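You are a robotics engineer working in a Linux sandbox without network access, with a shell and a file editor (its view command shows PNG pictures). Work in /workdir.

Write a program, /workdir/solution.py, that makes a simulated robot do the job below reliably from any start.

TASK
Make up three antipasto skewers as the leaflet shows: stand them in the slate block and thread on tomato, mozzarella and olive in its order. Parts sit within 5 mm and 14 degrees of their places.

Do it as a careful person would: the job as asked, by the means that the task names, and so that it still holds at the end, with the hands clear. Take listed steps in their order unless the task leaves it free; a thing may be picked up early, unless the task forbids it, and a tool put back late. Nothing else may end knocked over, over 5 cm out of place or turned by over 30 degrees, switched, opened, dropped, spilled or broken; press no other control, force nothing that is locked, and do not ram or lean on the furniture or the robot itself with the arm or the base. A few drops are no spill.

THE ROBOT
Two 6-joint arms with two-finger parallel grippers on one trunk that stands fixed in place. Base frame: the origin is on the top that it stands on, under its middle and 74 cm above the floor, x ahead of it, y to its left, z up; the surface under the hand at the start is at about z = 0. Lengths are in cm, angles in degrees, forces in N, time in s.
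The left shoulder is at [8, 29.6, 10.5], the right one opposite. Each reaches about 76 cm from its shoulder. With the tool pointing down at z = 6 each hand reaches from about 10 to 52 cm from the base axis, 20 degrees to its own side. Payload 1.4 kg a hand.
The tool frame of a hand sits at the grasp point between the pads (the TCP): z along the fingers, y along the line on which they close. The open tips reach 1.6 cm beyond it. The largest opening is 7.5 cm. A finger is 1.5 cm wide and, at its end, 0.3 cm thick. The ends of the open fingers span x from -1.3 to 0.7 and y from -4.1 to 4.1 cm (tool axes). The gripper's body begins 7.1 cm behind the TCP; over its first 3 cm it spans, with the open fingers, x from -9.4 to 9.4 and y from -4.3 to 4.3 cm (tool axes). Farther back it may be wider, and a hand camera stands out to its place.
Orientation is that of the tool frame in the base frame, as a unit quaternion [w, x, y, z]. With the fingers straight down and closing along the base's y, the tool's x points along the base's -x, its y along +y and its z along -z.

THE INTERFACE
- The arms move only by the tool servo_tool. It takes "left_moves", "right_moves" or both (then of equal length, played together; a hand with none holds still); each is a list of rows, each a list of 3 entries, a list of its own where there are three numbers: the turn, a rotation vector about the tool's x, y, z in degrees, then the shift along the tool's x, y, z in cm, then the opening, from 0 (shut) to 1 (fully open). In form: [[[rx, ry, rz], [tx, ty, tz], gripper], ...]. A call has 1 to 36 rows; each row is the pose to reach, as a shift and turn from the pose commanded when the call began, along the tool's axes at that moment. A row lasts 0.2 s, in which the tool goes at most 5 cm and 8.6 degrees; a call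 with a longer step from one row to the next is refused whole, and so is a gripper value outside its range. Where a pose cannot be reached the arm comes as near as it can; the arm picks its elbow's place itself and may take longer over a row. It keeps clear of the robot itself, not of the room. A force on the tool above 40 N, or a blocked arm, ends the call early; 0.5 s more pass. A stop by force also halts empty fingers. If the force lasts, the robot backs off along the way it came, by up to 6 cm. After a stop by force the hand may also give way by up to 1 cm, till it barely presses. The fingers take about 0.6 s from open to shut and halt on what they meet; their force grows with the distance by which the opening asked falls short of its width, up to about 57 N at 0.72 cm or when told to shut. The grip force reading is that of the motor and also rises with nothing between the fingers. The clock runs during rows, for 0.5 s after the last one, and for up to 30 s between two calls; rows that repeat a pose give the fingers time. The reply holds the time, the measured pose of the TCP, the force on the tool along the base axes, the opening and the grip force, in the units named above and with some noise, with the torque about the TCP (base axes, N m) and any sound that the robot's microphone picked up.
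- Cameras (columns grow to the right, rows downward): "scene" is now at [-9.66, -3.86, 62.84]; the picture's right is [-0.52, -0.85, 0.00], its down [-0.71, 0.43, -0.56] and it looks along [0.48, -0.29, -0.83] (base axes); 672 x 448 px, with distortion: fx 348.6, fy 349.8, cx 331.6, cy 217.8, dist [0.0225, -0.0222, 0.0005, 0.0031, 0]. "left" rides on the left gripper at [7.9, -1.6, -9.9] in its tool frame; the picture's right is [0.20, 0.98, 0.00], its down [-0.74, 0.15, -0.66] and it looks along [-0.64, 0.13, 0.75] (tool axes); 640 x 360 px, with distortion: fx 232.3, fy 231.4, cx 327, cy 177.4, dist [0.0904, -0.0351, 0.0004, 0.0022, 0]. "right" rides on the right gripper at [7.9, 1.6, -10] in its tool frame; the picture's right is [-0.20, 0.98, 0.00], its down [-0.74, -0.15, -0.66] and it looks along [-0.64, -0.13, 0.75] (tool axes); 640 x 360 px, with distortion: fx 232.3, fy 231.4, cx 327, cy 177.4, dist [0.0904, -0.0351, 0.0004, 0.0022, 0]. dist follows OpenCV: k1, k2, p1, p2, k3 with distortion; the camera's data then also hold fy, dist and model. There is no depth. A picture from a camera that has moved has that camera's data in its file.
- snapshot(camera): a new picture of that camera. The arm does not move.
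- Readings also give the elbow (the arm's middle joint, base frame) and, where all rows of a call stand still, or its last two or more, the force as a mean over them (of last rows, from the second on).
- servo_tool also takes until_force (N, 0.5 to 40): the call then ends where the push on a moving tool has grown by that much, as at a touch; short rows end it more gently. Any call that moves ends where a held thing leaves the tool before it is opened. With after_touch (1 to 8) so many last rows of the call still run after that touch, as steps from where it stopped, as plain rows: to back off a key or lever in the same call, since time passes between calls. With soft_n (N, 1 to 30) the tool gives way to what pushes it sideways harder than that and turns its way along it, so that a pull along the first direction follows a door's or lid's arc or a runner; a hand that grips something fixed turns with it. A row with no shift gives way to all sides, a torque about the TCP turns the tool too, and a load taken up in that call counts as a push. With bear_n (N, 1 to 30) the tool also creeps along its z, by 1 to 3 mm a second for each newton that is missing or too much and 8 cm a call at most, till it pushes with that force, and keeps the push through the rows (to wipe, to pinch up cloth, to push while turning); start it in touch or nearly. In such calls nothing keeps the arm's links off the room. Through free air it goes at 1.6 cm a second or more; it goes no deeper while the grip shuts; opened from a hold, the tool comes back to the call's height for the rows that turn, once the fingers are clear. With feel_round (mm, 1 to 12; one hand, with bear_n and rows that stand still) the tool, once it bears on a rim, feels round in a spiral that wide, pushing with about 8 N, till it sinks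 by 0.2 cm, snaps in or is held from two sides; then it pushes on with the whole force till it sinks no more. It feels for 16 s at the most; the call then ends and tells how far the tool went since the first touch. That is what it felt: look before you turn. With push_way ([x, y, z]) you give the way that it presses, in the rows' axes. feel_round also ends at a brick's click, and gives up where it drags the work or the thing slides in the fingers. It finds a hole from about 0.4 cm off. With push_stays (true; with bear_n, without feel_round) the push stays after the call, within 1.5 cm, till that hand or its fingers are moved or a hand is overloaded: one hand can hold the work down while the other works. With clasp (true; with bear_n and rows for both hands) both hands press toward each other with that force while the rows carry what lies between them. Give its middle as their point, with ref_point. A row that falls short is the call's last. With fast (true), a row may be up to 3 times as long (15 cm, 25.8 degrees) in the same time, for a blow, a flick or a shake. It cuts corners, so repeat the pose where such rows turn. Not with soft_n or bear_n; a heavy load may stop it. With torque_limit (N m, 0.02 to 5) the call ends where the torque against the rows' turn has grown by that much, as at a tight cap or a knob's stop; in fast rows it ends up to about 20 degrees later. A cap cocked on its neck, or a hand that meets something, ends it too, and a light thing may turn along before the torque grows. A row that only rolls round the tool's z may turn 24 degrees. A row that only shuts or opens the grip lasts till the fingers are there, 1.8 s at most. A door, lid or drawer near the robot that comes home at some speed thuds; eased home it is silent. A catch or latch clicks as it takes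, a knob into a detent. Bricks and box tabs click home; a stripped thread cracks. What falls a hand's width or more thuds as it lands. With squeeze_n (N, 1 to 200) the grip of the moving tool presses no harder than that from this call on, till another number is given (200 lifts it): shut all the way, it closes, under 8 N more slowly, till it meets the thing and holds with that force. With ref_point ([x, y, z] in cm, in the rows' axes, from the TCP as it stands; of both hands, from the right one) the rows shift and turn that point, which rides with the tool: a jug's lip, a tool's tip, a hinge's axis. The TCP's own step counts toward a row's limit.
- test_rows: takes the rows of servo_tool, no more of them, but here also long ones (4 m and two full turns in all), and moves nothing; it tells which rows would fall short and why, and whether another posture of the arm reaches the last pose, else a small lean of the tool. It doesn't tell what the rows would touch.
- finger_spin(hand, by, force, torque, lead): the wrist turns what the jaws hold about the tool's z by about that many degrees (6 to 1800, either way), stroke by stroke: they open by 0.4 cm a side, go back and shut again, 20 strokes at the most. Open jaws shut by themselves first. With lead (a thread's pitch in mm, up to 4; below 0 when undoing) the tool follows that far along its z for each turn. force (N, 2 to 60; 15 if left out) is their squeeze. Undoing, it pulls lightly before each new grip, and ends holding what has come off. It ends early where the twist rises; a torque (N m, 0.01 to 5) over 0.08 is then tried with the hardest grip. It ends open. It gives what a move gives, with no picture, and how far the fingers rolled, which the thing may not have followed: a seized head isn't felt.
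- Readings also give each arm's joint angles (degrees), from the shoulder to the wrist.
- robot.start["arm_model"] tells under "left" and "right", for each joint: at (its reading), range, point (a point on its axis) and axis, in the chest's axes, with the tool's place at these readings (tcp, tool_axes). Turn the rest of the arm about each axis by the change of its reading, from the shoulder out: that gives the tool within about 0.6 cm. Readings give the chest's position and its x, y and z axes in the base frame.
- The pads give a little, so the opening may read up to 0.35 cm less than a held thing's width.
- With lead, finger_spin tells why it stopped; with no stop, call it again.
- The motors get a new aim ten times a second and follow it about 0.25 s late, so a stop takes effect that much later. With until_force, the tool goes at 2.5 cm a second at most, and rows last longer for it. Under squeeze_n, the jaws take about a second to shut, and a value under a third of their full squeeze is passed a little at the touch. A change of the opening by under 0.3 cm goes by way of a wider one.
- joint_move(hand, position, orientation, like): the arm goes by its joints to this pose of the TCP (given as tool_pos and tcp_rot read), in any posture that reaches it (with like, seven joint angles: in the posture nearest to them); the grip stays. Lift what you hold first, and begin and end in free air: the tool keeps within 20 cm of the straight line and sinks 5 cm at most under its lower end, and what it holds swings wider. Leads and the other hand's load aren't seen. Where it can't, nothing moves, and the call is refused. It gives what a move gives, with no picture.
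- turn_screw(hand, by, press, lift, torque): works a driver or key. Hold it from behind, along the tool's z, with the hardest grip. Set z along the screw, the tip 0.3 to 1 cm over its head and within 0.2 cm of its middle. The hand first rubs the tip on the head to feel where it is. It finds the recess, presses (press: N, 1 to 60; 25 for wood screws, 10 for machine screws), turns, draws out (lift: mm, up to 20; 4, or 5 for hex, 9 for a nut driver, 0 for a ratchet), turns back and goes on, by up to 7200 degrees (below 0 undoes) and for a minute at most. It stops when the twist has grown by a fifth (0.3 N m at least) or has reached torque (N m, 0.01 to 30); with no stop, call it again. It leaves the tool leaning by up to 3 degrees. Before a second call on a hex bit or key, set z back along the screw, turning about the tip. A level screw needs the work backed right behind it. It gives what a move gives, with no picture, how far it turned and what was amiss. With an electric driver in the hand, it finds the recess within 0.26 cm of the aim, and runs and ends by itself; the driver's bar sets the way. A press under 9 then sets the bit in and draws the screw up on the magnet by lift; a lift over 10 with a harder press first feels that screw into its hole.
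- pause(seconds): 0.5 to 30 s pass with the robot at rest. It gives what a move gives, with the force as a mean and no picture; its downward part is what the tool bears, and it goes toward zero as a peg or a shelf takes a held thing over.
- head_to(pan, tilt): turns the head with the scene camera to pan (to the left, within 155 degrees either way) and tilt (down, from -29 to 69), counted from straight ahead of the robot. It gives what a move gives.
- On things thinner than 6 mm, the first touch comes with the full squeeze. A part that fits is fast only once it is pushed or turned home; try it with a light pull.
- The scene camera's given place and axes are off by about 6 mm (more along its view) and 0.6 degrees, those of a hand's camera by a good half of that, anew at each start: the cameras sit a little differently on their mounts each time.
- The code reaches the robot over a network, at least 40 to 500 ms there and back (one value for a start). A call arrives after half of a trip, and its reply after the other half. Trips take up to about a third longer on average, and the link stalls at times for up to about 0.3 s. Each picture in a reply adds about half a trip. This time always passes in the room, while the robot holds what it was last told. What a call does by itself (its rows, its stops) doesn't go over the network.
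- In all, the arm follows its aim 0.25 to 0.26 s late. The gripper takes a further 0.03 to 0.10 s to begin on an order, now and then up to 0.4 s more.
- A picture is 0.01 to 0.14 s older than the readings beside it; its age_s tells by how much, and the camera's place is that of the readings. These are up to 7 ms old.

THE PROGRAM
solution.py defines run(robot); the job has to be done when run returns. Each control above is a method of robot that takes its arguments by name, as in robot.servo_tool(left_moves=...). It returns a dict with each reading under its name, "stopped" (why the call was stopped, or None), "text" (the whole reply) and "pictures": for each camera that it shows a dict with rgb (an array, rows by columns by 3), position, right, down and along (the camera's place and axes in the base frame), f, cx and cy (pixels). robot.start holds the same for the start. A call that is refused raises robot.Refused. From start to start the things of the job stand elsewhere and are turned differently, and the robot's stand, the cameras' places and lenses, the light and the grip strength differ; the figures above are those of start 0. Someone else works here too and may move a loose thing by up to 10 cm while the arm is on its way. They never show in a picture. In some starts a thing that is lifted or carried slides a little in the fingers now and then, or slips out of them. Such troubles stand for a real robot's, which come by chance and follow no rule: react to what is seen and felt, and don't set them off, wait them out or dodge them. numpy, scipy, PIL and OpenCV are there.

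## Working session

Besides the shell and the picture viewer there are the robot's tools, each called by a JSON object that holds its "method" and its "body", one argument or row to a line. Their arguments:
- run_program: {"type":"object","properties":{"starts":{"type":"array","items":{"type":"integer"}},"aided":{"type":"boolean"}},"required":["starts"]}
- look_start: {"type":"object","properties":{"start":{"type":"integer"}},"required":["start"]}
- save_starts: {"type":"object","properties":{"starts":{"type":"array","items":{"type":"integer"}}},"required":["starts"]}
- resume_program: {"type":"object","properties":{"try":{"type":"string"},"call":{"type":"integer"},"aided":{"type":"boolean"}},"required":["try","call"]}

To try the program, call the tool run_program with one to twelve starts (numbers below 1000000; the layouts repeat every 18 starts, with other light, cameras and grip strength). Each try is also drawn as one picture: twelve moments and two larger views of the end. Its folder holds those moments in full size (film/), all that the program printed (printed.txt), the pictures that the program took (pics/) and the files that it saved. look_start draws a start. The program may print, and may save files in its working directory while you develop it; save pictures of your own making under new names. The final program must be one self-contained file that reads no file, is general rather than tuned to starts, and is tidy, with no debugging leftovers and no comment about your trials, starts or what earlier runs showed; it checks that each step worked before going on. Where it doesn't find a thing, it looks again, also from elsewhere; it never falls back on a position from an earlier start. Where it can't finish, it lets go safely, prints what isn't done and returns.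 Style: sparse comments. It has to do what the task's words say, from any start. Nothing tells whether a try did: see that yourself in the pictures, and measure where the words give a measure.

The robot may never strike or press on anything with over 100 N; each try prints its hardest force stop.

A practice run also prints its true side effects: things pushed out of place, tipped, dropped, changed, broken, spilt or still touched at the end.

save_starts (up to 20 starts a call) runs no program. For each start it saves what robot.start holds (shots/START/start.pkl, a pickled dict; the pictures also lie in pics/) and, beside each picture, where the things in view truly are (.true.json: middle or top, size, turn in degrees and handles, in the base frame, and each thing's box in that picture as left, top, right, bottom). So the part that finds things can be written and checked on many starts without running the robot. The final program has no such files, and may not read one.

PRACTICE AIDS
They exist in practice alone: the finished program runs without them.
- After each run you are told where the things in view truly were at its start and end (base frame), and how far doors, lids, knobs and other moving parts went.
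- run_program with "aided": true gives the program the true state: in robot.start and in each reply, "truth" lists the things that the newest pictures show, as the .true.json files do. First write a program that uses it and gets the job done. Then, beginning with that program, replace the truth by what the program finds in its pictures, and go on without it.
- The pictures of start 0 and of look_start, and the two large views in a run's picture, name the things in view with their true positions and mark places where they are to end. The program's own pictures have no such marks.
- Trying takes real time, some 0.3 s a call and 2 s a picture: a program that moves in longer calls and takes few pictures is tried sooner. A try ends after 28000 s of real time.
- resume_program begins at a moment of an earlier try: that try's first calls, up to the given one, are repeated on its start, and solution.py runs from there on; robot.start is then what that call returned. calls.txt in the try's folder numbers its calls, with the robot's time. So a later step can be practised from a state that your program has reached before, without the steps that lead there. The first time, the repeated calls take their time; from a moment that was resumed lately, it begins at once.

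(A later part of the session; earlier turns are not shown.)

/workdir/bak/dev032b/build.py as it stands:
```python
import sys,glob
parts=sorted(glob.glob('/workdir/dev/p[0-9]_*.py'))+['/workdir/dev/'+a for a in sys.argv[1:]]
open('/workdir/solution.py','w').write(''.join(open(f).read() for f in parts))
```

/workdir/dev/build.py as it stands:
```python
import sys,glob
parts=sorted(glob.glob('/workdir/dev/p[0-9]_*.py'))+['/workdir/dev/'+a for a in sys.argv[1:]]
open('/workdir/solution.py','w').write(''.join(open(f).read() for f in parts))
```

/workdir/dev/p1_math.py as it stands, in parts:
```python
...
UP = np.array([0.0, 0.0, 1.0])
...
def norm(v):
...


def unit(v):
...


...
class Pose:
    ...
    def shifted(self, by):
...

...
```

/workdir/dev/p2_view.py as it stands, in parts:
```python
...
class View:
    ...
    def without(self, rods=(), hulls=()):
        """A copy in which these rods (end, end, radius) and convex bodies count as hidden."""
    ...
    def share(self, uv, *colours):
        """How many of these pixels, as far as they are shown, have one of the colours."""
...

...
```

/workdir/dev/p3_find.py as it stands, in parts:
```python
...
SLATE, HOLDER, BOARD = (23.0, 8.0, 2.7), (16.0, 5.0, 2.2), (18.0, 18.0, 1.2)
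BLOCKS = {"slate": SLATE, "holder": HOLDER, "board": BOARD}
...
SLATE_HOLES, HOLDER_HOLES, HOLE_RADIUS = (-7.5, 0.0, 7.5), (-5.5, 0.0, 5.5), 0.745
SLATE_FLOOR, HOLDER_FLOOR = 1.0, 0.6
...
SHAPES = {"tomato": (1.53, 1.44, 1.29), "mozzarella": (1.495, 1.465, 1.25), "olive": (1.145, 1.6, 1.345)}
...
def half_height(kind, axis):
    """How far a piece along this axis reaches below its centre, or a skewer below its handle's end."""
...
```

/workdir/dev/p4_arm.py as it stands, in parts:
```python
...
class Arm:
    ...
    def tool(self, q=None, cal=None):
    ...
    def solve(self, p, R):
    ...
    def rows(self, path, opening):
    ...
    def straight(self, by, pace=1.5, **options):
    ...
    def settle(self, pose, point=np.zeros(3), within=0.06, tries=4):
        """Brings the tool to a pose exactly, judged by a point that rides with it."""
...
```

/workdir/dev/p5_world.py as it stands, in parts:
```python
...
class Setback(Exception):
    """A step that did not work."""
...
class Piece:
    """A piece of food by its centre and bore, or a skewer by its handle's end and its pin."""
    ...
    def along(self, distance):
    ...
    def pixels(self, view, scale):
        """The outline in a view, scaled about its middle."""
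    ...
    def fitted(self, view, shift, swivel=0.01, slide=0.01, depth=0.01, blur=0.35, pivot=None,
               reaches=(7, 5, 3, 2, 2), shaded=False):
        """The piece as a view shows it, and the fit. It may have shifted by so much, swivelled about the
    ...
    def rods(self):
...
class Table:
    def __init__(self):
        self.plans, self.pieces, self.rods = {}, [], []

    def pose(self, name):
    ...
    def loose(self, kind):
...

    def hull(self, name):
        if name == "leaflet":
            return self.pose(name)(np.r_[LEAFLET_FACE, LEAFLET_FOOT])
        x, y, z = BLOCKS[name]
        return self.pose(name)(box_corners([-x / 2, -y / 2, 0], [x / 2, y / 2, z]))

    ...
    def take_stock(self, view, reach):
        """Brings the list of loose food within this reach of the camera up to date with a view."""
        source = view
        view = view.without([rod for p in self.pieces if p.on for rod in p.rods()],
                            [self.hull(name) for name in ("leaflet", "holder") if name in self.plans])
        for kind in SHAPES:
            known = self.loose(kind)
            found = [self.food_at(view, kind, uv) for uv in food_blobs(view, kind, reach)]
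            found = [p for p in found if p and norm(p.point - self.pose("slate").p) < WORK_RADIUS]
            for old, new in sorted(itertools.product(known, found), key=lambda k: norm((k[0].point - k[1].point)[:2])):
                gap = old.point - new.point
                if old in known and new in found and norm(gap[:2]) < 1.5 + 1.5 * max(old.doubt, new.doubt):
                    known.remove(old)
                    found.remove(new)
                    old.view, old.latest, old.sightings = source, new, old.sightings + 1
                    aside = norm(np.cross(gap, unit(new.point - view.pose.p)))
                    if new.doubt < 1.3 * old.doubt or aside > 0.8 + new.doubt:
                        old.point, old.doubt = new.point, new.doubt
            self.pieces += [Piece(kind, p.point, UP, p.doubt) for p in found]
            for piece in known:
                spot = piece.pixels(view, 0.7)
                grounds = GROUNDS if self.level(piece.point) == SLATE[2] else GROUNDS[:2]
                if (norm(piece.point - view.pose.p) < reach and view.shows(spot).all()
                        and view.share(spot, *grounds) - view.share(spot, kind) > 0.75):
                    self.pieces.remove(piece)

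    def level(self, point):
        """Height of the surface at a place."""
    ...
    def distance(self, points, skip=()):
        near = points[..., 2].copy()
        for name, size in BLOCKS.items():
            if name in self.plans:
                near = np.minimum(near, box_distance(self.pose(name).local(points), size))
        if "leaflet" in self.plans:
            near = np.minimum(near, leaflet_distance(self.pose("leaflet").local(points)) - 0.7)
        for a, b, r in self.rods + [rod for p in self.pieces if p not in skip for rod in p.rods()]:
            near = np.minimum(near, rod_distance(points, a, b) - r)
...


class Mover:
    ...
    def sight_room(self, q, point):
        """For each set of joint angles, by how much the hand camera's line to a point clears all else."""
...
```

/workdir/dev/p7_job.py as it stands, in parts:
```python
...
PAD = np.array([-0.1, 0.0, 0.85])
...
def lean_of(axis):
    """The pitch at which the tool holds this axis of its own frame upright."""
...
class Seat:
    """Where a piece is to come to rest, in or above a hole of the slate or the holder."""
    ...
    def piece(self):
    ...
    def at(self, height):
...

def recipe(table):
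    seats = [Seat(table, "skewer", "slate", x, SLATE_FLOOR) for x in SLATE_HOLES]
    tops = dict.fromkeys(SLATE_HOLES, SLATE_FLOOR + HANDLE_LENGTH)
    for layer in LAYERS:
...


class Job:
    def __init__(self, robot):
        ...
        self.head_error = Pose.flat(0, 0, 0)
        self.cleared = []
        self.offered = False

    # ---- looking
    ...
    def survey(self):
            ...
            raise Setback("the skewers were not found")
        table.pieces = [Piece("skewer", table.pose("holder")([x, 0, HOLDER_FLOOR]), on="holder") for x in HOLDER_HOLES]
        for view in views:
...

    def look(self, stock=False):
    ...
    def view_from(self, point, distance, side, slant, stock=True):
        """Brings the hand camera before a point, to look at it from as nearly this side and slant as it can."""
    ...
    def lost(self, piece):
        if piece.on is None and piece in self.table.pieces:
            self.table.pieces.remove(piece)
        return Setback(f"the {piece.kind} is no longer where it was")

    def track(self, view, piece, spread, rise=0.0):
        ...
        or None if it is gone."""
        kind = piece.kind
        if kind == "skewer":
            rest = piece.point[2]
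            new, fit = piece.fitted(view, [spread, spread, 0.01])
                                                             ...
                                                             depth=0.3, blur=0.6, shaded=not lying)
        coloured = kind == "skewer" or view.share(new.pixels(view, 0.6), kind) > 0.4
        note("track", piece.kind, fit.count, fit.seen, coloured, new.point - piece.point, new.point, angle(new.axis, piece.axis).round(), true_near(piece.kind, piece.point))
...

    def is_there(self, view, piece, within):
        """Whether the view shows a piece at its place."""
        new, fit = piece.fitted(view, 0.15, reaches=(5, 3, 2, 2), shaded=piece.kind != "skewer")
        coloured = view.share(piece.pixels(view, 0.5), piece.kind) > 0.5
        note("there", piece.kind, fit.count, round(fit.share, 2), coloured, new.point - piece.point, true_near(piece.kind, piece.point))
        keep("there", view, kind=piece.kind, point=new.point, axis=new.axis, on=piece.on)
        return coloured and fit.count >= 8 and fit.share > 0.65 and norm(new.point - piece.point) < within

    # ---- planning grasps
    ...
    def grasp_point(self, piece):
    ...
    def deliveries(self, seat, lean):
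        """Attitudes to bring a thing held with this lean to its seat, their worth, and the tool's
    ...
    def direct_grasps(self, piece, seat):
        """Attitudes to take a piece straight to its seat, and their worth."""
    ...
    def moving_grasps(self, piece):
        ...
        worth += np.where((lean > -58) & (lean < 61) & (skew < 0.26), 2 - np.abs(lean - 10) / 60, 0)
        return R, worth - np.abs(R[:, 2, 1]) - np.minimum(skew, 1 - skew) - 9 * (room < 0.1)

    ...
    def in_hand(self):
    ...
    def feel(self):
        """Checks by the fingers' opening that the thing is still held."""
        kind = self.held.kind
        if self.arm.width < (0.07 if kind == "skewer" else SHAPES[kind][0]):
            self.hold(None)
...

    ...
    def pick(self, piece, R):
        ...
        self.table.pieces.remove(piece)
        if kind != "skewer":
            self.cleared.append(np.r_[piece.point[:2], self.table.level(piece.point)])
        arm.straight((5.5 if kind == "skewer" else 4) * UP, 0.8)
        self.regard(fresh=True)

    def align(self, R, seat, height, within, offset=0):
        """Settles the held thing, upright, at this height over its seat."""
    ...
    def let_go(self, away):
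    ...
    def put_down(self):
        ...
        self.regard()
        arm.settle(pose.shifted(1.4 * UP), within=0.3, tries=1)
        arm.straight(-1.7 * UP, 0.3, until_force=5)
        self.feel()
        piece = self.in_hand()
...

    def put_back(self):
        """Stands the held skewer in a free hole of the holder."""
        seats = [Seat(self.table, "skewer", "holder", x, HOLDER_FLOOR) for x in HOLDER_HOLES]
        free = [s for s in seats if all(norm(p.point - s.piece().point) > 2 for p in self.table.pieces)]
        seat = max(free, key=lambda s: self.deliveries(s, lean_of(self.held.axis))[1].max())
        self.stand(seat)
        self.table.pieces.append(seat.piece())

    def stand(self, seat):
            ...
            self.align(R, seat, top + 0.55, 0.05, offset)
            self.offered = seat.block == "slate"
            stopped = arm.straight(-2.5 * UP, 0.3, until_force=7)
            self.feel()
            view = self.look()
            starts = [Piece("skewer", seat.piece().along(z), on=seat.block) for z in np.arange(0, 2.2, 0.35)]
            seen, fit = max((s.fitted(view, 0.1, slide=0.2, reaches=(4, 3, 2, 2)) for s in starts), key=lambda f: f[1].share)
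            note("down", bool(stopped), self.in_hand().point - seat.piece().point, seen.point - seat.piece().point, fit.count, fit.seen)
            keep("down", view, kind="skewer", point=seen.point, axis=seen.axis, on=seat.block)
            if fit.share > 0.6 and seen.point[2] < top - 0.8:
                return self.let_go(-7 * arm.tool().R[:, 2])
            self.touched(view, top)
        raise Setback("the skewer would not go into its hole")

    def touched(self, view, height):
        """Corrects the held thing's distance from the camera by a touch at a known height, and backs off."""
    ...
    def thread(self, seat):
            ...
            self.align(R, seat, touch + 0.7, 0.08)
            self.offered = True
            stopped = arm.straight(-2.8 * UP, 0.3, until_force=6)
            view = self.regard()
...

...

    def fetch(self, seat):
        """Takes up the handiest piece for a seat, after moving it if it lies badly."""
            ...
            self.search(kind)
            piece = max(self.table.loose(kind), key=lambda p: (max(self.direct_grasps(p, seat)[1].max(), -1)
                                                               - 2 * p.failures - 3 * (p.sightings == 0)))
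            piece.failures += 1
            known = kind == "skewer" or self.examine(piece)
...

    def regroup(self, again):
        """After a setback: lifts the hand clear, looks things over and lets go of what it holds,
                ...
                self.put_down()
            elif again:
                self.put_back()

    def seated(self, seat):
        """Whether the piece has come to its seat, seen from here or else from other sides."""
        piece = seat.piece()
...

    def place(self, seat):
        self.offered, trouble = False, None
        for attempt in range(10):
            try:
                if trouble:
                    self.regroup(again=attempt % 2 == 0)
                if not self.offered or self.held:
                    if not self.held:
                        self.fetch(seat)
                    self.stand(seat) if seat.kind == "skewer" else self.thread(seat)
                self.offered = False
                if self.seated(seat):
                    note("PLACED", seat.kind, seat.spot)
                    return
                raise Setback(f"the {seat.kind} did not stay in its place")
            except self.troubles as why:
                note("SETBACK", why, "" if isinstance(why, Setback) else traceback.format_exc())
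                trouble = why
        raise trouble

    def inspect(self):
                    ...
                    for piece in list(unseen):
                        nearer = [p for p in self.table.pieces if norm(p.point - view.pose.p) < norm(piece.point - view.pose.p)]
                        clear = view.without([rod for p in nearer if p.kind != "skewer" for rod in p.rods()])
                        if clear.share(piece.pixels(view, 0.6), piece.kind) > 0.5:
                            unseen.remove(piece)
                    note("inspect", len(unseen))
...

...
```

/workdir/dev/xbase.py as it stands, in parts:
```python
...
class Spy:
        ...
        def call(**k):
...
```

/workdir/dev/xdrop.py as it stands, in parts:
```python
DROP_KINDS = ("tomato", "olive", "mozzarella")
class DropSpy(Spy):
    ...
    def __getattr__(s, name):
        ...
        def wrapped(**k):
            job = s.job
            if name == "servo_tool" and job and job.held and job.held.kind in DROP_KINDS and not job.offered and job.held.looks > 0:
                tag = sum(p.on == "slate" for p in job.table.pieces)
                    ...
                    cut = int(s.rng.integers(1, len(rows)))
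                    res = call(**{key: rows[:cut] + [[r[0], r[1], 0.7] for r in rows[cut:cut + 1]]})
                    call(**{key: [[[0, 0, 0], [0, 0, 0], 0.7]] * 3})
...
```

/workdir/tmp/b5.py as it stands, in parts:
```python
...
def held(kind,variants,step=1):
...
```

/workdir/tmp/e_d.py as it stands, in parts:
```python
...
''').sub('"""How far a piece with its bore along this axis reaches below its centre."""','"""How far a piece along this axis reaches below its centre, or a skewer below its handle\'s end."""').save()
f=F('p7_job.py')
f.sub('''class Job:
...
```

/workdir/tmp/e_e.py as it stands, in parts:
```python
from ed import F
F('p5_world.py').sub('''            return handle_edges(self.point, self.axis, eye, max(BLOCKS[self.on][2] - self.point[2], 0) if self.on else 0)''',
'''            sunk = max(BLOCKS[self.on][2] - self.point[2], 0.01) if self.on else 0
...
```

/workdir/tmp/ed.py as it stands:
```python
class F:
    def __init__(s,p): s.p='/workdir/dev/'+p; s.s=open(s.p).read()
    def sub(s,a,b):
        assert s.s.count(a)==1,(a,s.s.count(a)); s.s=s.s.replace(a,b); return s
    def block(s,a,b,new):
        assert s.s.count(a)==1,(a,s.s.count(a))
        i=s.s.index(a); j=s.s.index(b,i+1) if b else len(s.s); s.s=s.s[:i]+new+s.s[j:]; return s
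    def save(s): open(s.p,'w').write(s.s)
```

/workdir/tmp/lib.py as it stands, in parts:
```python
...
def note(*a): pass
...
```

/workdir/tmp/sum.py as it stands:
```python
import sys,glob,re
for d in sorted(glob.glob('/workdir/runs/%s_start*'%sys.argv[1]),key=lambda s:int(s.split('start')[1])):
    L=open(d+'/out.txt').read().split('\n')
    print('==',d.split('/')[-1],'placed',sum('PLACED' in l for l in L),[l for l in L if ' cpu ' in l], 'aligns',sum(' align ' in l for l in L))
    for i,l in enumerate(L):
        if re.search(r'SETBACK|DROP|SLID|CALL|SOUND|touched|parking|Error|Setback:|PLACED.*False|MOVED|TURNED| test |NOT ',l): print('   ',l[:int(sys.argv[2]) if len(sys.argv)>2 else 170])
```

{"method": "run_program", "body": {
  "starts": [108,111,113,116],
  "aided": true
}}

```text
start 108: the program ran to its end; ended at 135 s after 92 calls; force stops 0; side effects: none; picture: runs/038_start108/film.png
truly, at the start (base frame, cm): buffet skewer middle [48.8, -39.6, 7.3], turned -45.0 degrees; cherry tomato middle [10.0, -1.1, 1.3], turned -43.0 degrees; mozzarella ball middle [40.8, -20.7, 1.3], turned 137.0 degrees; pitted olive middle [32.0, -12.2, 1.4], turned 120.0 degrees; buffet skewer middle [52.7, -43.5, 7.3], turned -45.0 degrees; pitted olive middle [19.8, -23.2, 1.4], turned 9.0 degrees; mozzarella ball middle [4.8, -14.0, 1.3], turned -89.0 degrees; cherry tomato middle [25.7, -35.1, 1.3], turned 53.0 degrees; buffet skewer middle [56.6, -47.4, 7.3], turned -45.0 degrees; cherry tomato middle [25.4, 5.4, 1.3], turned 105.0 degrees; mozzarella ball middle [33.2, -2.8, 1.3], turned -59.0 degrees; pitted olive middle [9.6, -16.0, 1.4], turned -54.0 degrees; slate block middle [36.4, -27.2, 1.4], turned -45.0 degrees; mozzarella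 tub middle [38.0, 30.9, 3.8], turned -54.0 degrees; green olives jar middle [27.9, 42.1, 8.0], turned -38.0 degrees; leaflet middle [59.9, -15.3, 13.3], turned -49.0 degrees
truly, at the end (base frame, cm): buffet skewer middle [42.4, -26.2, 3.4], turned -79.0 degrees; cherry tomato middle [10.0, -1.1, 1.3], turned -43.0 degrees; mozzarella ball middle [40.8, -20.7, 1.3], turned 137.0 degrees; pitted olive middle [32.0, -12.2, 1.4], turned 120.0 degrees; buffet skewer middle [41.7, -32.6, 7.7], turned -27.0 degrees; pitted olive middle [19.8, -23.2, 1.4], turned 9.0 degrees; mozzarella ball middle [4.8, -14.0, 1.3], turned -89.0 degrees; cherry tomato middle [25.7, -35.1, 1.3], turned 53.0 degrees; buffet skewer middle [56.6, -47.4, 7.3], turned -59.0 degrees; cherry tomato middle [25.4, 5.4, 1.3], turned 105.0 degrees; mozzarella ball middle [33.2, -2.8, 1.3], turned -59.0 degrees; pitted olive middle [9.6, -16.0, 1.4], turned -54.0 degrees; slate block middle [36.4, -27.2, 1.4], turned -45.0 degrees; green olives jar middle [27.9, 42.1, 8.0], turned -38.0 degrees; mozzarella tub middle [38.0, 30.9, 3.8], turned -54.0 degrees; leaflet middle [59.9, -15.3, 13.3], turned -49.0 degrees

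start 111: the program ran to its end; ended at 142 s after 91 calls; force stops 0; side effects: none; picture: runs/038_start111/film.png
truly, at the start (base frame, cm): cherry tomato middle [14.6, -19.2, 1.3], turned -92.0 degrees; mozzarella ball middle [46.7, -21.8, 1.3], turned 133.0 degrees; pitted olive middle [17.2, -11.4, 2.6], turned 82.0 degrees; pitted olive middle [20.7, -15.2, 2.6], turned 149.0 degrees; mozzarella ball middle [41.1, -18.5, 1.3], turned -92.0 degrees; cherry tomato middle [10.3, 0.0, 1.3], turned 34.0 degrees; buffet skewer middle [56.6, -47.4, 7.3], turned -45.0 degrees; cherry tomato middle [28.5, -3.1, 2.5], turned -32.0 degrees; mozzarella ball middle [25.7, -27.4, 1.3], turned -147.0 degrees; pitted olive middle [36.1, -12.8, 1.4], turned -71.0 degrees; slate block middle [36.4, -27.2, 1.4], turned -45.0 degrees; mozzarella tub middle [38.0, 30.9, 3.8], turned -54.0 degrees; green olives jar middle [27.9, 42.1, 8.0], turned -38.0 degrees; leaflet middle [52.3, -1.2, 13.3], turned -39.0 degrees; beech board middle [21.5, -7.9, 0.6], turned -49.0 degrees
truly, at the end (base frame, cm): buffet skewer middle [48.9, -39.6, 7.3], turned -45.0 degrees; cherry tomato middle [14.6, -19.2, 1.3], turned -92.0 degrees; mozzarella ball middle [46.7, -21.8, 1.3], turned 133.0 degrees; pitted olive middle [17.2, -11.4, 2.6], turned 82.0 degrees; buffet skewer middle [41.9, -24.1, 3.4], turned -61.0 degrees; pitted olive middle [20.7, -15.2, 2.6], turned 149.0 degrees; mozzarella ball middle [41.1, -18.5, 1.3], turned -92.0 degrees; cherry tomato middle [10.3, 0.0, 1.3], turned 34.0 degrees; buffet skewer middle [24.7, -23.0, 3.4], turned -81.0 degrees; cherry tomato middle [28.5, -3.1, 2.5], turned -32.0 degrees; mozzarella ball middle [25.7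, -27.4, 1.3], turned -147.0 degrees; pitted olive middle [36.1, -12.8, 1.4], turned -71.0 degrees; green olives jar middle [27.9, 42.1, 8.0], turned -38.0 degrees; slate block middle [36.4, -27.2, 1.4], turned -45.0 degrees; mozzarella tub middle [38.0, 30.9, 3.8], turned -54.0 degrees; beech board middle [21.5, -7.9, 0.6], turned -49.0 degrees

start 113: the program ran to its end; ended at 131 s after 91 calls; force stops 0; side effects: none; picture: runs/038_start113/film.png
truly, at the start (base frame, cm): buffet skewer middle [24.0, 14.8, 7.3], turned -135.0 degrees; cherry tomato middle [63.8, 42.2, 1.3], turned -72.0 degrees; mozzarella ball middle [49.6, 41.4, 2.5], turned -11.0 degrees; pitted olive middle [38.5, 12.0, 1.4], turned 97.0 degrees; buffet skewer middle [20.2, 11.0, 7.3], turned -135.0 degrees; pitted olive middle [35.3, 15.6, 1.4], turned 0.0 degrees; mozzarella ball middle [29.3, 38.6, 1.3], turned 132.0 degrees; cherry tomato middle [72.5, 40.7, 1.3], turned -31.0 degrees; buffet skewer middle [16.3, 7.1, 7.3], turned -135.0 degrees; cherry tomato middle [50.4, 30.1, 1.3], turned -73.0 degrees; mozzarella ball middle [44.8, 49.5, 2.5], turned -137.0 degrees; pitted olive middle [62.2, 30.1, 1.4], turned 156.0 degrees; balsamic bottle middle [25.4, -42.4, 11.8], turned -132.0 degrees; slate block middle [36.4, 27.2, 1.4], turned -135.0 degrees; beech board middle [50.8, 48.0, 0.6], turned -137.0 degrees; leaflet middle [55.3, -1.6, 13.3], turned -136.0 degrees
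truly, at the end (base frame, cm): buffet skewer middle [30.3, 22.2, 9.4], turned -113.0 degrees; cherry tomato middle [63.8, 42.2, 1.3], turned -72.0 degrees; mozzarella ball middle [49.6, 41.4, 2.5], turned -11.0 degrees; pitted olive middle [38.5, 12.0, 1.4], turned 97.0 degrees; buffet skewer middle [20.2, 10.9, 7.3], turned -102.0 degrees; pitted olive middle [35.3, 15.6, 1.4], turned 0.0 degrees; mozzarella ball middle [29.3, 38.6, 1.3], turned 132.0 degrees; cherry tomato middle [72.5, 40.7, 1.3], turned -31.0 degrees; buffet skewer middle [41.7, 32.5, 7.7], turned -65.0 degrees; cherry tomato middle [50.4, 30.1, 1.3], turned -73.0 degrees; pitted olive middle [62.2, 30.1, 1.4], turned 156.0 degrees; balsamic bottle middle [25.4, -42.4, 11.8], turned -132.0 degrees; slate block middle [36.4, 27.2, 1.4], turned -135.0 degrees

start 116: the program ran to its end; ended at 148 s after 92 calls; force stops 0; side effects: none; picture: runs/038_start116/film.png
truly, at the start (base frame, cm): cherry tomato middle [42.4, -16.3, 1.3], turned -103.0 degrees; mozzarella ball middle [14.5, -7.2, 2.5], turned 116.0 degrees; pitted olive middle [38.9, -10.7, 1.4], turned 51.0 degrees; buffet skewer middle [52.7, -43.5, 7.3], turned -45.0 degrees; pitted olive middle [17.7, -25.6, 1.4], turned -49.0 degrees; mozzarella ball middle [38.3, -3.9, 1.3], turned -123.0 degrees; cherry tomato middle [16.5, -14.7, 2.5], turned 6.0 degrees; buffet skewer middle [56.6, -47.4, 7.3], turned -45.0 degrees; cherry tomato middle [28.0, 4.8, 1.3], turned 155.0 degrees; mozzarella ball middle [16.5, 4.7, 1.3], turned 83.0 degrees; pitted olive middle [24.0, -28.4, 1.4], turned 152.0 degrees; mozzarella tub middle [38.0, 30.9, 3.8], turned -54.0 degrees; slate block middle [36.4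, -27.2, 1.4], turned -45.0 degrees; green olives jar middle [27.9, 42.1, 8.0], turned -38.0 degrees; beech board middle [22.4, -8.5, 0.6], turned -50.0 degrees; leaflet middle [69.2, -13.0, 13.3], turned -26.0 degrees
truly, at the end (base frame, cm): buffet skewer middle [41.7, -32.5, 7.7], turned -27.0 degrees; cherry tomato middle [42.4, -16.3, 1.3], turned -103.0 degrees; mozzarella ball middle [14.5, -7.2, 2.5], turned 116.0 degrees; pitted olive middle [38.9, -10.7, 1.4], turned 51.0 degrees; buffet skewer middle [36.4, -27.2, 7.7], turned -23.0 degrees; pitted olive middle [17.7, -25.6, 1.4], turned -49.0 degrees; mozzarella ball middle [38.3, -3.9, 1.3], turned -123.0 degrees; cherry tomato middle [16.5, -14.7, 2.5], turned 6.0 degrees; cherry tomato middle [28.0, 4.8, 1.3], turned 155.0 degrees; mozzarella ball middle [16.5, 4.7, 1.3], turned 83.0 degrees; pitted olive middle [24.0, -28.4, 1.4], turned 152.0 degrees; slate block middle [36.4, -27.2, 1.4], turned -45.0 degrees; green olives jar middle [27.9, 42.1, 8.0], turned -38.0 degrees; mozzarella tub middle [38.0, 30.9, 3.8], turned -54.0 degrees; beech board middle [22.4, -8.5, 0.6], turned -50.0 degrees
```

```bash
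cd /workdir; grep -h "DROP\|LANDED\|SETBACK\|Error" runs/038_*/out.txt | sed 's/array//g' | cut -c1-230
```

```text
55 LANDED aligned [(([-17.33,   0.11,   7.3 ]), 0), (([-7.36,  0.11,  7.7 ]), 0), (([-28.36,   0.19,   7.3 ]), 0)]
75 LANDED arrive [(([-3.37, -4.95,  3.4 ]), 90), (([-7.36,  0.1 ,  7.7 ]), 0), (([-28.36,   0.19,   7.3 ]), 0)]
92 LANDED lift [(([-3.36, -4.95,  3.4 ]), 90), (([-7.36,  0.1 ,  7.7 ]), 0), (([-28.36,   0.18,   7.3 ]), 0)]
51 LANDED lift [(([-17.38,  -0.32,   7.3 ]), 0), (([-22.82,  -0.27,   7.3 ]), 0), (([-28.34,  -0.3 ,   7.3 ]), 0)]
69 LANDED arrive [(([-17.38,  -0.32,   7.3 ]), 0), (([-1.45, -6.27,  3.4 ]), 90), (([-28.34,  -0.29,   7.3 ]), 0)]
91 LANDED aligned [(([-17.38,  -0.32,   7.3 ]), 0), (([-1.45, -6.28,  3.4 ]), 90), (([11.45,  5.15,  3.4 ]), 90)]
52 LANDED arrive [(([-7.57,  0.61,  9.4 ]), 0), (([-22.63,  -0.2 ,   7.3 ]), 0), (([-28.15,  -0.21,   7.3 ]), 0)]
68 LANDED lift [(([-7.58,  0.62,  9.4 ]), 0), (([-22.71,  -0.27,   7.3 ]), 0), (([-28.15,  -0.21,   7.3 ]), 0)]
91 LANDED aligned [(([-7.57,  0.6 ,  9.4 ]), 0), (([-22.71,  -0.27,   7.3 ]), 0), (([ 7.77, -0.16,  7.7 ]), 0)]
54 LANDED arrive [(([-7.27,  0.09,  7.7 ]), 0), (([-22.83,   0.13,   7.3 ]), 0), (([-28.34,   0.14,   7.3 ]), 0)]
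74 LANDED aligned [(([-7.28,  0.09,  7.7 ]), 0), (([0.22, 0.07, 7.7 ]), 0), (([-28.35,   0.15,   7.3 ]), 0)]
92 LANDED lift [(([-7.27,  0.09,  7.7 ]), 0), (([0.22, 0.08, 7.7 ]), 0), (([-28.34,   0.14,   7.3 ]), 0)]
```

```bash
cd /workdir; for k in skewer tomato mozzarella olive; do echo $k $(grep -h " there $k" runs/03[1-4]_*/out.txt | awk '{print $5"/"$4 ($6=="True"?"":"x")}' | sort -n | head -22 | tr '\n' ' '); done; grep -h " down " runs/03[1-4]_*/out.txt | awk '{print $(NF-1)"/"$NF}' | sort | uniq -c | sort -rn | tr '\n' ' '
```

```text
skewer 0.64/21 0.67/22 0.7/23 0.73/24 0.73/24 0.73/24 0.73/24 0.76/25 0.76/25 0.76/25 0.79/26 0.79/26 0.79/26 0.82/27 0.85/28 0.85/28 0.85/28 0.85/28 0.85/28 0.85/28 0.85/28 0.85/28
tomato 0.72/18 0.72/18 0.72/18 0.72/18 0.8/20 0.8/20 0.8/20 0.8/20 0.84/21 0.84/21 0.84/21 0.85/23 0.88/22 0.88/22 0.88/22 0.88/22 0.88/22 0.89/24 0.89/24 0.92/23 0.92/23 0.92/23
mozzarella 0.0/0x 0.0/0x 0.07/2x 0.22/5x 0.8/20 0.92/23 0.96/24 0.96/24 0.96/24 0.96/24 0.96/24 0.96/24 0.97/31 1.0/23 1.0/23 1.0/23 1.0/25 1.0/25 1.0/25 1.0/25 1.0/25 1.0/25
olive 0.62/13 0.71/15 0.71/15 0.76/16 0.76/16 0.76/16 0.81/17 0.86/18 0.86/18 0.86/18 0.86/18 0.86/18 0.9/19 0.9/19 0.9/19 0.9/19 0.9/19 0.9/19 0.9/19 0.95/20 0.95/20 0.95/20
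     13 30/33       8 28/33       7 31/33       4 33/33       3 32/33       3 29/33       3 24/33       1 27/33       1 26/33       1 23/33 
```

```bash
cd /workdir; export PYTHONPATH=$PYTHONPATH:tmp; cat > tmp/e_2.py <<'E'
from ed import F
f=F('p5_world.py')
f.sub('''    def hull(self, name):''','''    def unhidden(self, view, piece):
        """A view in which all other pieces before this one count as hidden."""
        depth = norm(piece.point - view.pose.p)
        return view.without([rod for p in self.pieces if p is not piece and norm(p.point - view.pose.p) < depth
                             for rod in p.rods()])

    def hull(self, name):''').save()
f=F('p7_job.py')
f.sub('''def recipe(table):''','''def free_holes(table, block):
    holes, floor = (SLATE_HOLES, SLATE_FLOOR) if block == "slate" else (HOLDER_HOLES, HOLDER_FLOOR)
    seats = [Seat(table, "skewer", block, x, floor) for x in holes]
    return [s for s in seats if all(norm(p.point - s.piece().point) > 2.5 for p in table.pieces)]


def recipe(table):''')
f.sub('''    seats = [Seat(table, "skewer", "slate", x, SLATE_FLOOR) for x in SLATE_HOLES]
    tops =''','''    seats = [Seat(table, "skewer", "slate", x, SLATE_FLOOR) for x in SLATE_HOLES]
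    tops =''')
f.sub('''        table.pieces = [Piece("skewer", table.pose("holder")([x, 0, HOLDER_FLOOR]), on="holder") for x in HOLDER_HOLES]''',
 '''        table.pieces = [seat.piece() for seat in free_holes(table, "holder")]''')
f.sub('''        self.cleared = []
        self.offered = False
''','''        self.cleared = []
''')
f.block('''        kind = piece.kind
        if kind == "skewer":
            rest''','''        coloured = kind ==''','''        kind, fresh = piece.kind, piece.view is view
        if kind == "skewer":
            rest = piece.point[2]
            new, fit = piece.fitted(view, [spread, spread, 0.01])
        else:
            view = self.table.unhidden(view, piece)
            rest = self.table.level(piece.point) + half_height(kind, piece.axis)
            guess = np.r_[piece.point[:2], rest + rise]
            if fresh:
                sight = unit(piece.latest.point - view.pose.p)
                guess = view.pose.p + sight * (sight @ (guess - view.pose.p))
            lying = kind == "olive" and abs(piece.axis[2]) < 0.5
            new, fit = Piece(kind, guess, piece.axis).fitted(view, spread, [0.01, 0.01, 10 if lying else 0.01],
                                                             depth=0.3, blur=0.6, shaded=not lying)
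''')
f.block('''    def is_there(self''','''        coloured = view.share(piece''','''    def is_there(self, view, piece, within):
        """Whether the view shows a piece at its place, and a skewer down in its hole."""
        if piece.kind == "skewer":
            starts = [Piece(piece.kind, piece.along(z), on=piece.on) for z in np.arange(0, 2.2, 0.35)]
            new, fit = max((s.fitted(view, 0.12, slide=0.2, reaches=(5, 3, 2, 2)) for s in starts), key=lambda f: f[1].share)
        else:
            new, fit = piece.fitted(view, 0.15, reaches=(5, 3, 2, 2), shaded=True)
''')
f.sub('''(0.07 if kind == "skewer" else SHAPES[kind][0])''','''(0.07 if kind == "skewer" else 1.4 * SHAPES[kind][0])''')
f.sub('''        if kind != "skewer":
            self.cleared.append(np.r_[piece.point[:2], self.table.level(piece.point)])
''','''        if kind != "skewer":
            self.cleared.append(np.r_[piece.point[:2], self.table.level(piece.point)])
            for gap in [(piece.point - p.point) * [1, 1, 0] for p in self.table.pieces if p.kind == "skewer"]:
                if norm(gap) < 3.4:
                    arm.straight(unit(gap) * (3.6 - norm(gap)) + 0.2 * UP, 0.5)
''')
f.sub('''        arm.settle(pose.shifted(1.4 * UP), within=0.3, tries=1)
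''','''        arm.settle(pose.shifted(1.4 * UP), within=0.3, tries=1)
        self.feel()
''')
f.block('''        seats = [Seat(self.table, "skewer", "holder"''','''        self.stand(seat)
        self.table''','''        seat = max(free_holes(self.table, "holder"), key=lambda s: self.deliveries(s, lean_of(self.held.axis))[1].max())
''')
f.block('''            self.offered = seat.block == "slate"''','''                return self.let_go(-7 * arm.tool().R[:, 2])
            self.touched(view, top)''','''            stopped = arm.straight(-2.5 * UP, 0.3, until_force=7)
            self.feel()
            view = self.look()
            note("down", bool(stopped), self.in_hand().point - seat.piece().point)
            if self.is_there(view, seat.piece(), 0.8):
''')
f.sub('''            self.offered = True
''','')
f.sub('''            piece = max(self.table.loose(kind), key=lambda p: (max(self.direct_grasps(p, seat)[1].max(), -1)
                                                               - 2 * p.failures - 3 * (p.sightings == 0)))
''','''            piece = max(self.table.loose(kind), key=lambda p: self.merit(p, seat))
''')
f.sub('''    def fetch(self, seat):''','''    def seek_skewer(self):
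        """Looks for a dropped skewer that stands on its foot near a free hole, or again in the holder."""
        table = self.table
        for block, side in itertools.product(("slate", "holder"), (40, -40)):
            with contextlib.suppress(Setback):
                view = self.view_from(table.pose(block).p + 3 * UP, 25, side, 50, stock=False)
                for seat in free_holes(table, block):
                    standing = Piece("skewer", seat.at(BLOCKS[block][2]))
                    seen, fit = standing.fitted(table.unhidden(view, standing), [0.6, 0.6, 0.01], reaches=(9, 6, 4, 3, 2))
                    note("seek", block, seat.spot, fit.count, fit.seen, seen.point - standing.point)
                    if fit.count > 30 and fit.share > 0.75 and view.share(seen.pixels(view, 0.5), "skewer") > 0.5:
                        return table.pieces.append(seen)
                    if block == "holder" and self.is_there(view, seat.piece(), 0.6):
                        return table.pieces.append(seat.piece())

    def merit(self, piece, seat):
        """How handy a piece is for a seat; one that is in the way on the slate goes first."""
        return (max(self.direct_grasps(piece, seat)[1].max(), -1) + 3 * (self.table.level(piece.point) == SLATE[2])
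                - 2 * piece.failures - 3 * (piece.sightings == 0 and piece.kind != "skewer"))

    def fetch(self, seat):''')
f.sub('''            elif again:
                self.put_back()
''','''            elif again:
                self.put_back()
        elif sum(p.kind == "skewer" for p in table.pieces) < len(SLATE_HOLES):
            self.seek_skewer()
''')
f.block('''    def place(self, seat):''','''            except self.troubles as why:
                note("SETBACK"''','''    def place(self, seat):
        offered, trouble = False, None
        for attempt in range(10):
            try:
                if trouble:
                    self.regroup(again=attempt % 2 == 0)
                if offered and not self.held and self.seated(seat):
                    note("PLACED after all", seat.kind, seat.spot)
                    return
                if not self.held:
                    self.fetch(seat)
                offered = True
                self.stand(seat) if seat.kind == "skewer" else self.thread(seat)
                if self.seated(seat):
                    note("PLACED", seat.kind, seat.spot)
                    return
                raise Setback(f"the {seat.kind} did not stay in its place")
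''')
f.block('''                        nearer = [p for''','''                            unseen.remove''','''                        if self.table.unhidden(view, piece).share(piece.pixels(view, 0.6), piece.kind) > 0.5:
''')
f.sub('''        return R, worth - np.abs(R[:, 2, 1])''','''        q = self.arm.solve(self.grasp_point(piece) - R @ PAD - 3 * R[..., 2], R)
        worth += 0.5 * np.clip(self.mover.sight_room(q, piece.point) - 0.8, -1, 0)
        return R, worth - np.abs(R[:, 2, 1])''')
f.save()
E
python3 tmp/e_2.py; grep -n "offered" dev/p7_job.py
```

```text
630:        offered, trouble = False, None
635:                if offered and not self.held and self.seated(seat):
640:                offered = True
```

```bash
cd /workdir; export PYTHONPATH=$PYTHONPATH:tmp; python3 - <<'E'
from ed import F
F('p7_job.py').sub('3 * (piece.sightings == 0 and piece.kind != "skewer"))','3 * (piece.sightings == 0))').save()
F('xdrop.py').block('''            if name == "servo_tool" and job''','''                    res = call(**{key: rows[:cut]''','''            if name == "servo_tool" and job and job.held and job.held.kind in DROP_KINDS and job.held.looks > 0 and "until_force" not in k:
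                tag = sum(p.on == "slate" for p in job.table.pieces)
                key = job.arm.side + "_moves"; rows = k[key]
                if tag not in s.done and len(rows) > 2 and s.rng.random() < (0.45 if job.held.kind != "skewer" else 0.3):
                    s.done.add(tag)
                    cut = int(s.rng.integers(0, len(rows))) if job.held.kind != "skewer" else int(s.rng.choice([0, len(rows) - 1]))
''').sub('DROP_KINDS = ("tomato", "olive", "mozzarella")','DROP_KINDS = ("tomato", "olive", "mozzarella", "skewer")').save()
E
python3 dev/build.py xbase.py xdrop.py
```

```text
(no output)
```

{"method": "run_program", "body": {
  "starts": [116],
  "aided": true
}}

```text
start 116: the program ran to its end; ended at 1011 s after 578 calls; force stops 0; side effects: none; picture: runs/039_start116/film.png
truly, at the start (base frame, cm): cherry tomato middle [42.4, -16.3, 1.3], turned -103.0 degrees; mozzarella ball middle [14.5, -7.2, 2.5], turned 116.0 degrees; pitted olive middle [38.9, -10.7, 1.4], turned 51.0 degrees; buffet skewer middle [52.7, -43.5, 7.3], turned -45.0 degrees; pitted olive middle [17.7, -25.6, 1.4], turned -49.0 degrees; mozzarella ball middle [38.3, -3.9, 1.3], turned -123.0 degrees; cherry tomato middle [16.5, -14.7, 2.5], turned 6.0 degrees; buffet skewer middle [56.6, -47.4, 7.3], turned -45.0 degrees; cherry tomato middle [28.0, 4.8, 1.3], turned 155.0 degrees; mozzarella ball middle [16.5, 4.7, 1.3], turned 83.0 degrees; pitted olive middle [24.0, -28.4, 1.4], turned 152.0 degrees; mozzarella tub middle [38.0, 30.9, 3.8], turned -54.0 degrees; slate block middle [36.4, -27.2, 1.4], turned -45.0 degrees; green olives jar middle [27.9, 42.1, 8.0], turned -38.0 degrees; beech board middle [22.4, -8.5, 0.6], turned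 -50.0 degrees; leaflet middle [69.2, -13.0, 13.3], turned -26.0 degrees
truly, at the end (base frame, cm): buffet skewer middle [41.7, -32.5, 7.7], turned -37.0 degrees; cherry tomato middle [31.1, -22.0, 5.9], turned -95.0 degrees; mozzarella ball middle [36.5, -27.1, 8.6], turned -62.0 degrees; pitted olive middle [36.4, -27.1, 6.0], turned 28.0 degrees; buffet skewer middle [36.4, -27.2, 7.7], turned -25.0 degrees; pitted olive middle [17.7, -25.6, 1.4], turned -49.0 degrees; mozzarella ball middle [47.3, -15.5, 1.4], turned -166.0 degrees; cherry tomato middle [16.5, -14.7, 2.5], turned 6.0 degrees; buffet skewer middle [31.2, -21.9, 7.7], turned -11.0 degrees; cherry tomato middle [41.6, -32.6, 5.9], turned 95.0 degrees; mozzarella ball middle [41.9, -32.5, 8.5], turned 7.0 degrees; pitted olive middle [24.0, -28.4, 1.4], turned 152.0 degrees; green olives jar middle [27.9, 42.1, 8.0], turned -38.0 degrees; mozzarella tub middle [38.0, 30.9, 3.8], turned -54.0 degrees; slate block middle [36.4, -27.2, 1.4], turned -45.0 degrees
Not done: the mozzarella is no longer where it was
  still missing: mozzarella at hole 3
  still missing: olive at hole 1
  still missing: tomato at hole 2
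  still missing: olive at hole 3
```

```bash
cd /workdir; export PYTHONPATH=$PYTHONPATH:tmp; sed -i 's/SETBACK|DROP/SETBACK|after all|DROP/' tmp/sum.py; python3 tmp/sum.py 039 200 | grep -v "test drop\|CALL off\|SOUND\| test "
```

```text
== 039_start116 placed 8 ['578 cpu 144.34551794 pictures 167'] aligns 12
    67 DROP skewer 0 18 from [53.03, -43.21, 16.53] [([41.7, -32.5, 7.7], 0), ([52.7, -43.5, 7.3], 0), ([56.6, -47.4, 7.3], 0)]
    140 DROP skewer 0 6 from [30.92, -22.32, 12.61] [([41.7, -32.5, 7.7], 0), ([36.4, -27.2, 7.7], 0), ([31.1, -21.9, 7.8], 0)]
    141 SLID skewer 6 42 27 29 [ 0.34  0.02 -3.21] 1.0
    150 touched 2.7 2.4655537498681226 [-0.11 -0.02  0.15]
    167 touched 2.7 2.5901271758327433 [-0.05 -0.01  0.07]
    194 DROP tomato 0 16 from [30.41, 1.66, 6.05] [([42.4, -16.3, 1.3], 0), ([16.5, -14.7, 2.5], 0), ([28.2, 4.2, 1.3], 0)]
    258 DROP olive 3 6 from [36.05, -27.23, 17.21] [([36.4, -27.1, 6.0], 0), ([17.7, -25.6, 1.4], 0), ([24.0, -28.4, 1.4], 0)]
    258 SETBACK the olive is not in the hand 
    271 PLACED after all olive [0.0, 0, 5.845]
    288 DROP tomato 2 6 from [30.76, -22.55, 17.72] [([31.1, -22.0, 5.9], 0), ([16.5, -14.7, 2.5], 0), ([41.6, -32.5, 5.9], 0)]
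    288 SETBACK the tomato is not in the hand 
    301 PLACED after all tomato [7.5, 0, 5.79]
    317 DROP mozzarella 11 12 from [41.71, -32.3, 18.17] [([14.5, -7.2, 2.5], 0), ([47.3, -15.5, 1.4], 71), ([16.5, 4.7, 1.3], 0)]
    378 DROP mozzarella 8 13 from [33.15, -19.94, 15.73] [([33.6, -12.8, 1.4], 136), ([47.3, -15.5, 1.4], 71), ([41.9, -32.5, 8.5], 0)]
    414 parking 4.69 [18.46 -3.87  3.02] [-0.02 -0.05  1.  ] [ 0.14 -0.   -0.99]
    449 SETBACK the mozzarella is no longer where it was 
    463 SETBACK the mozzarella is no longer where it was 
    477 SETBACK the mozzarella is no longer where it was 
    491 SETBACK the mozzarella is no longer where it was 
    505 SETBACK the mozzarella is no longer where it was 
    519 SETBACK the mozzarella is no longer where it was 
    533 SETBACK the mozzarella is no longer where it was 
    547 SETBACK the mozzarella is no longer where it was 
    561 SETBACK the mozzarella is no longer where it was 
    575 SETBACK the mozzarella is no longer where it was 
    575 NOT DONE the mozzarella is no longer where it was
```

```bash
cd /workdir; export PYTHONPATH=$PYTHONPATH:tmp; awk '($1>=136 && $1<=185) || ($1>=435 && $1<=466)' runs/039_start116/out.txt | grep -v " sight \|anchor\|audit" | cut -c1-200; python3 tmp/v6.py 039/116:446,039/116:449,039/116:460,039/116:463 1 2
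```

```text
140 DROP skewer 0 6 from [30.92, -22.32, 12.61] [([41.7, -32.5, 7.7], 0), ([36.4, -27.2, 7.7], 0), ([31.1, -21.9, 7.8], 0)]
141 SLID skewer 6 42 27 29 [ 0.34  0.02 -3.21] 1.0
141   regard skewer 0.93 27 moved [ 1.65 -0.1   2.77] depth -0.01 at [ 6.59 -0.14 10.41] 0.19
141 align [ 0.5   0.17 -2.51] 
148   regard skewer 0.97 28 moved [ 0.03  0.03 -0.13] depth -0.13 at [ 6.63 -0.11 10.28] 0.19
148 align [-0.01 -0.04  0.08] 
150 down True [-0.2  -0.07  1.47]
150 there skewer 31 0.97 True [-0.07 -0.05  1.34] (array([ 30.7, -22. ,   9.4]), 2)
150 touched 2.7 2.4655537498681226 [-0.11 -0.02  0.15]
153   regard skewer 0.96 27 moved [ 0.05  0.   -0.  ] depth -0.07 at [ 6.68 -0.09 10.09] 0.19
155   regard skewer 0.96 27 moved [-0.  0. -0.] depth -0.04 at [ 6.68 -0.09 10.09] 0.19
155 align [-0.03 -0.07 -0.05] 
160   regard skewer 1.0 28 moved [ 0.01  0.   -0.  ] depth -0.05 at [ 6.69 -0.09 10.08] 0.19
160 align [-0.12  0.   -0.05] 
165   regard skewer 1.0 28 moved [ 0.  0. -0.] depth -0.05 at [ 6.69 -0.09 10.08] 0.19
165 align [0.01 0.01 0.04] 
167 down True [-0.    0.05  1.59]
167 there skewer 29 0.97 True [0.05 0.04 1.55] (array([ 31. , -21.9,   9.4]), 1)
167 touched 2.7 2.5901271758327433 [-0.05 -0.01  0.07]
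170   regard skewer 1.0 28 moved [ 0.02  0.   -0.  ] depth -0.04 at [ 6.72 -0.08  9.99] 0.19
172   regard skewer 1.0 28 moved [-0.01  0.   -0.  ] depth -0.01 at [ 6.71 -0.08  9.99] 0.19
172 align [ 0.02  0.03 -0.1 ] 
174 down False [ 0.21  0.03 -0.05]
174 there skewer 32 0.97 True [ 0.21  0.03 -0.04] (array([ 31.3, -21.9,   7.7]), 1)
177 there skewer 31 0.94 True [-0.03 -0.01  0.1 ] (array([ 31.1, -21.9,   7.7]), 0)
177 PLACED skewer [7.5, 0, 1.0]
180 examine tomato True [28.13  4.85  1.28] [-0.06 -0.05  1.  ] 1.27 [-0. -0.  1.] (array([28. ,  4.8,  1.3]), 0)
181   grasp tomato [28.13  4.85  1.28] lean 20.0 pitch 20.0 yaw 0.0 2.16
183 track tomato 25 25 True [ 0.   -0.    0.01] [28.35  4.82  1.34] 0.0 (array([28. ,  4.8,  1.3]), 0)
185 track tomato 25 25 True [0.   0.   0.01] [28.33  4.72  1.37] 0.0 (array([28. ,  4.8,  1.3]), 0)
440   regard mozzarella 0.86 31 moved [ 0.    0.02 -0.01] depth -0.02 at [-0.19 -0.03  0.55] 2.72
440 align [ 0.04  0.04 -0.03] ('TRUE off', array([0. , 0. , 1.9]), 'err', array([0.04, 0.05, 0.02]), 179)
442   regard mozzarella 0.86 31 moved [ 0.  0. -0.] depth -0.01 at [-0.18 -0.03  0.55] 2.72
442 onto False -2.495150372642014 [0.8 0.4 0.5] (array([ 36.4, -27.2,  13.1]), 179)
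443 lowered False 9.081493581425768 [ 1.  -0.8  2.1]
446 there mozzarella 25 1.0 True [0.14 0.11 0.12] (array([ 36.5, -27.1,   8.6]), 180)
446 PLACED mozzarella [0.0, 0, 8.44]
449 track mozzarella 0 29 False [ 0.04  0.07 -0.  ] [ -1.1  -51.42   1.21] 0.0 (array([ 36.5, -27.1,   8.6]), 180)
449 SETBACK the mozzarella is no longer where it was 
463 track mozzarella 1 29 False [ 0.23  0.25 -0.16] [ -1.18 -52.15   1.07] 0.0 (array([ 36.5, -27.1,   8.6]), 180)
463 SETBACK the mozzarella is no longer where it was 
```

View /workdir/tmp/a.png

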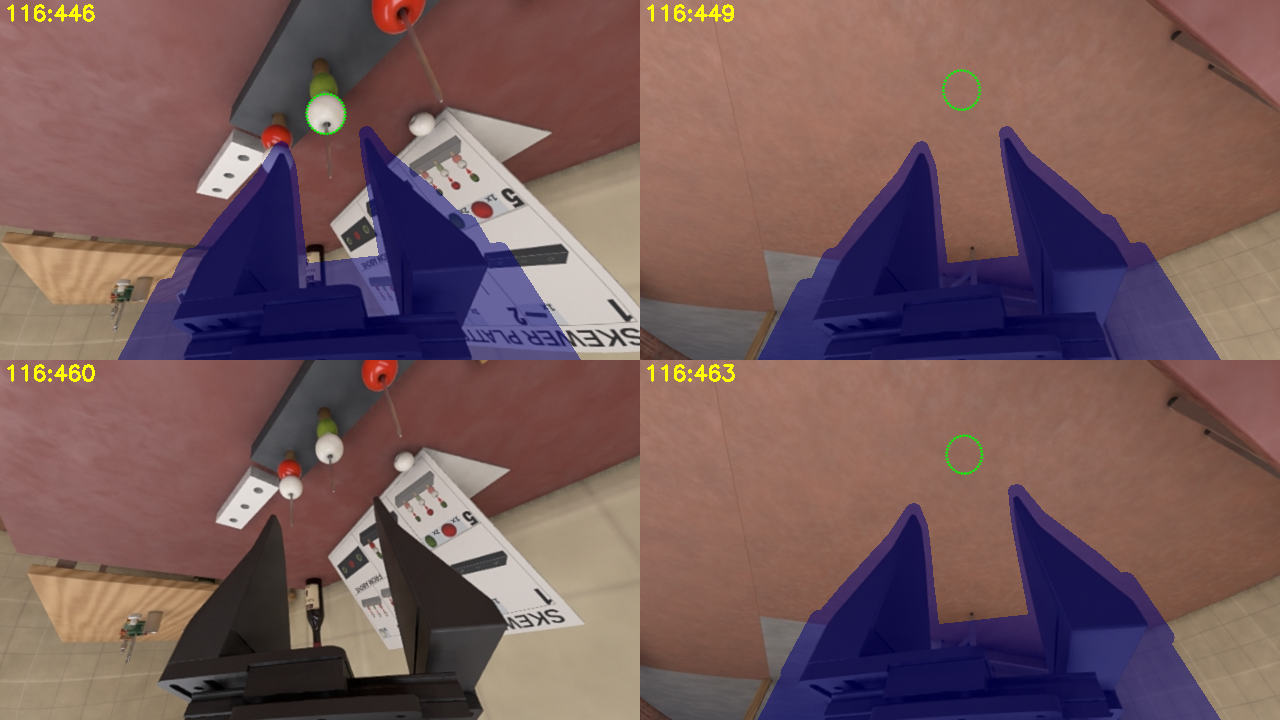

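```bash
cd /workdir; export PYTHONPATH=$PYTHONPATH:tmp; python3 - <<'E'
from ed import F
f=F('p5_world.py')
f.sub('self.plans, self.pieces, self.rods = {}, [], []','self.plans, self.pieces, self.vacant = {}, [], []')
f.sub('''            self.pieces += [Piece(kind, p.point, UP, p.doubt) for p in found]
''','''            # A close look that showed nothing outweighs a distant one.
            self.pieces += [Piece(kind, p.point, UP, p.doubt) for p in found
                            if norm(p.point - view.pose.p) < 45 or all(norm(p.point - spot) > 3 for spot in self.vacant)]
''')
f.sub('''                    self.pieces.remove(piece)

    def level''','''                    self.forget(piece)

    def forget(self, piece):
        self.pieces.remove(piece)
        self.vacant.append(piece.point)

    def level''')
f.sub('for a, b, r in self.rods + [rod','for a, b, r in [rod')
f.save()
F('p7_job.py').sub('''            self.table.pieces.remove(piece)
        return Setback''','''            self.table.forget(piece)
        return Setback''').save()
E
grep -n "table.rods\|\.rods\b[^(]" dev/p*.py; python3 dev/build.py xbase.py xdrop.py
```

```text
(no output)
```

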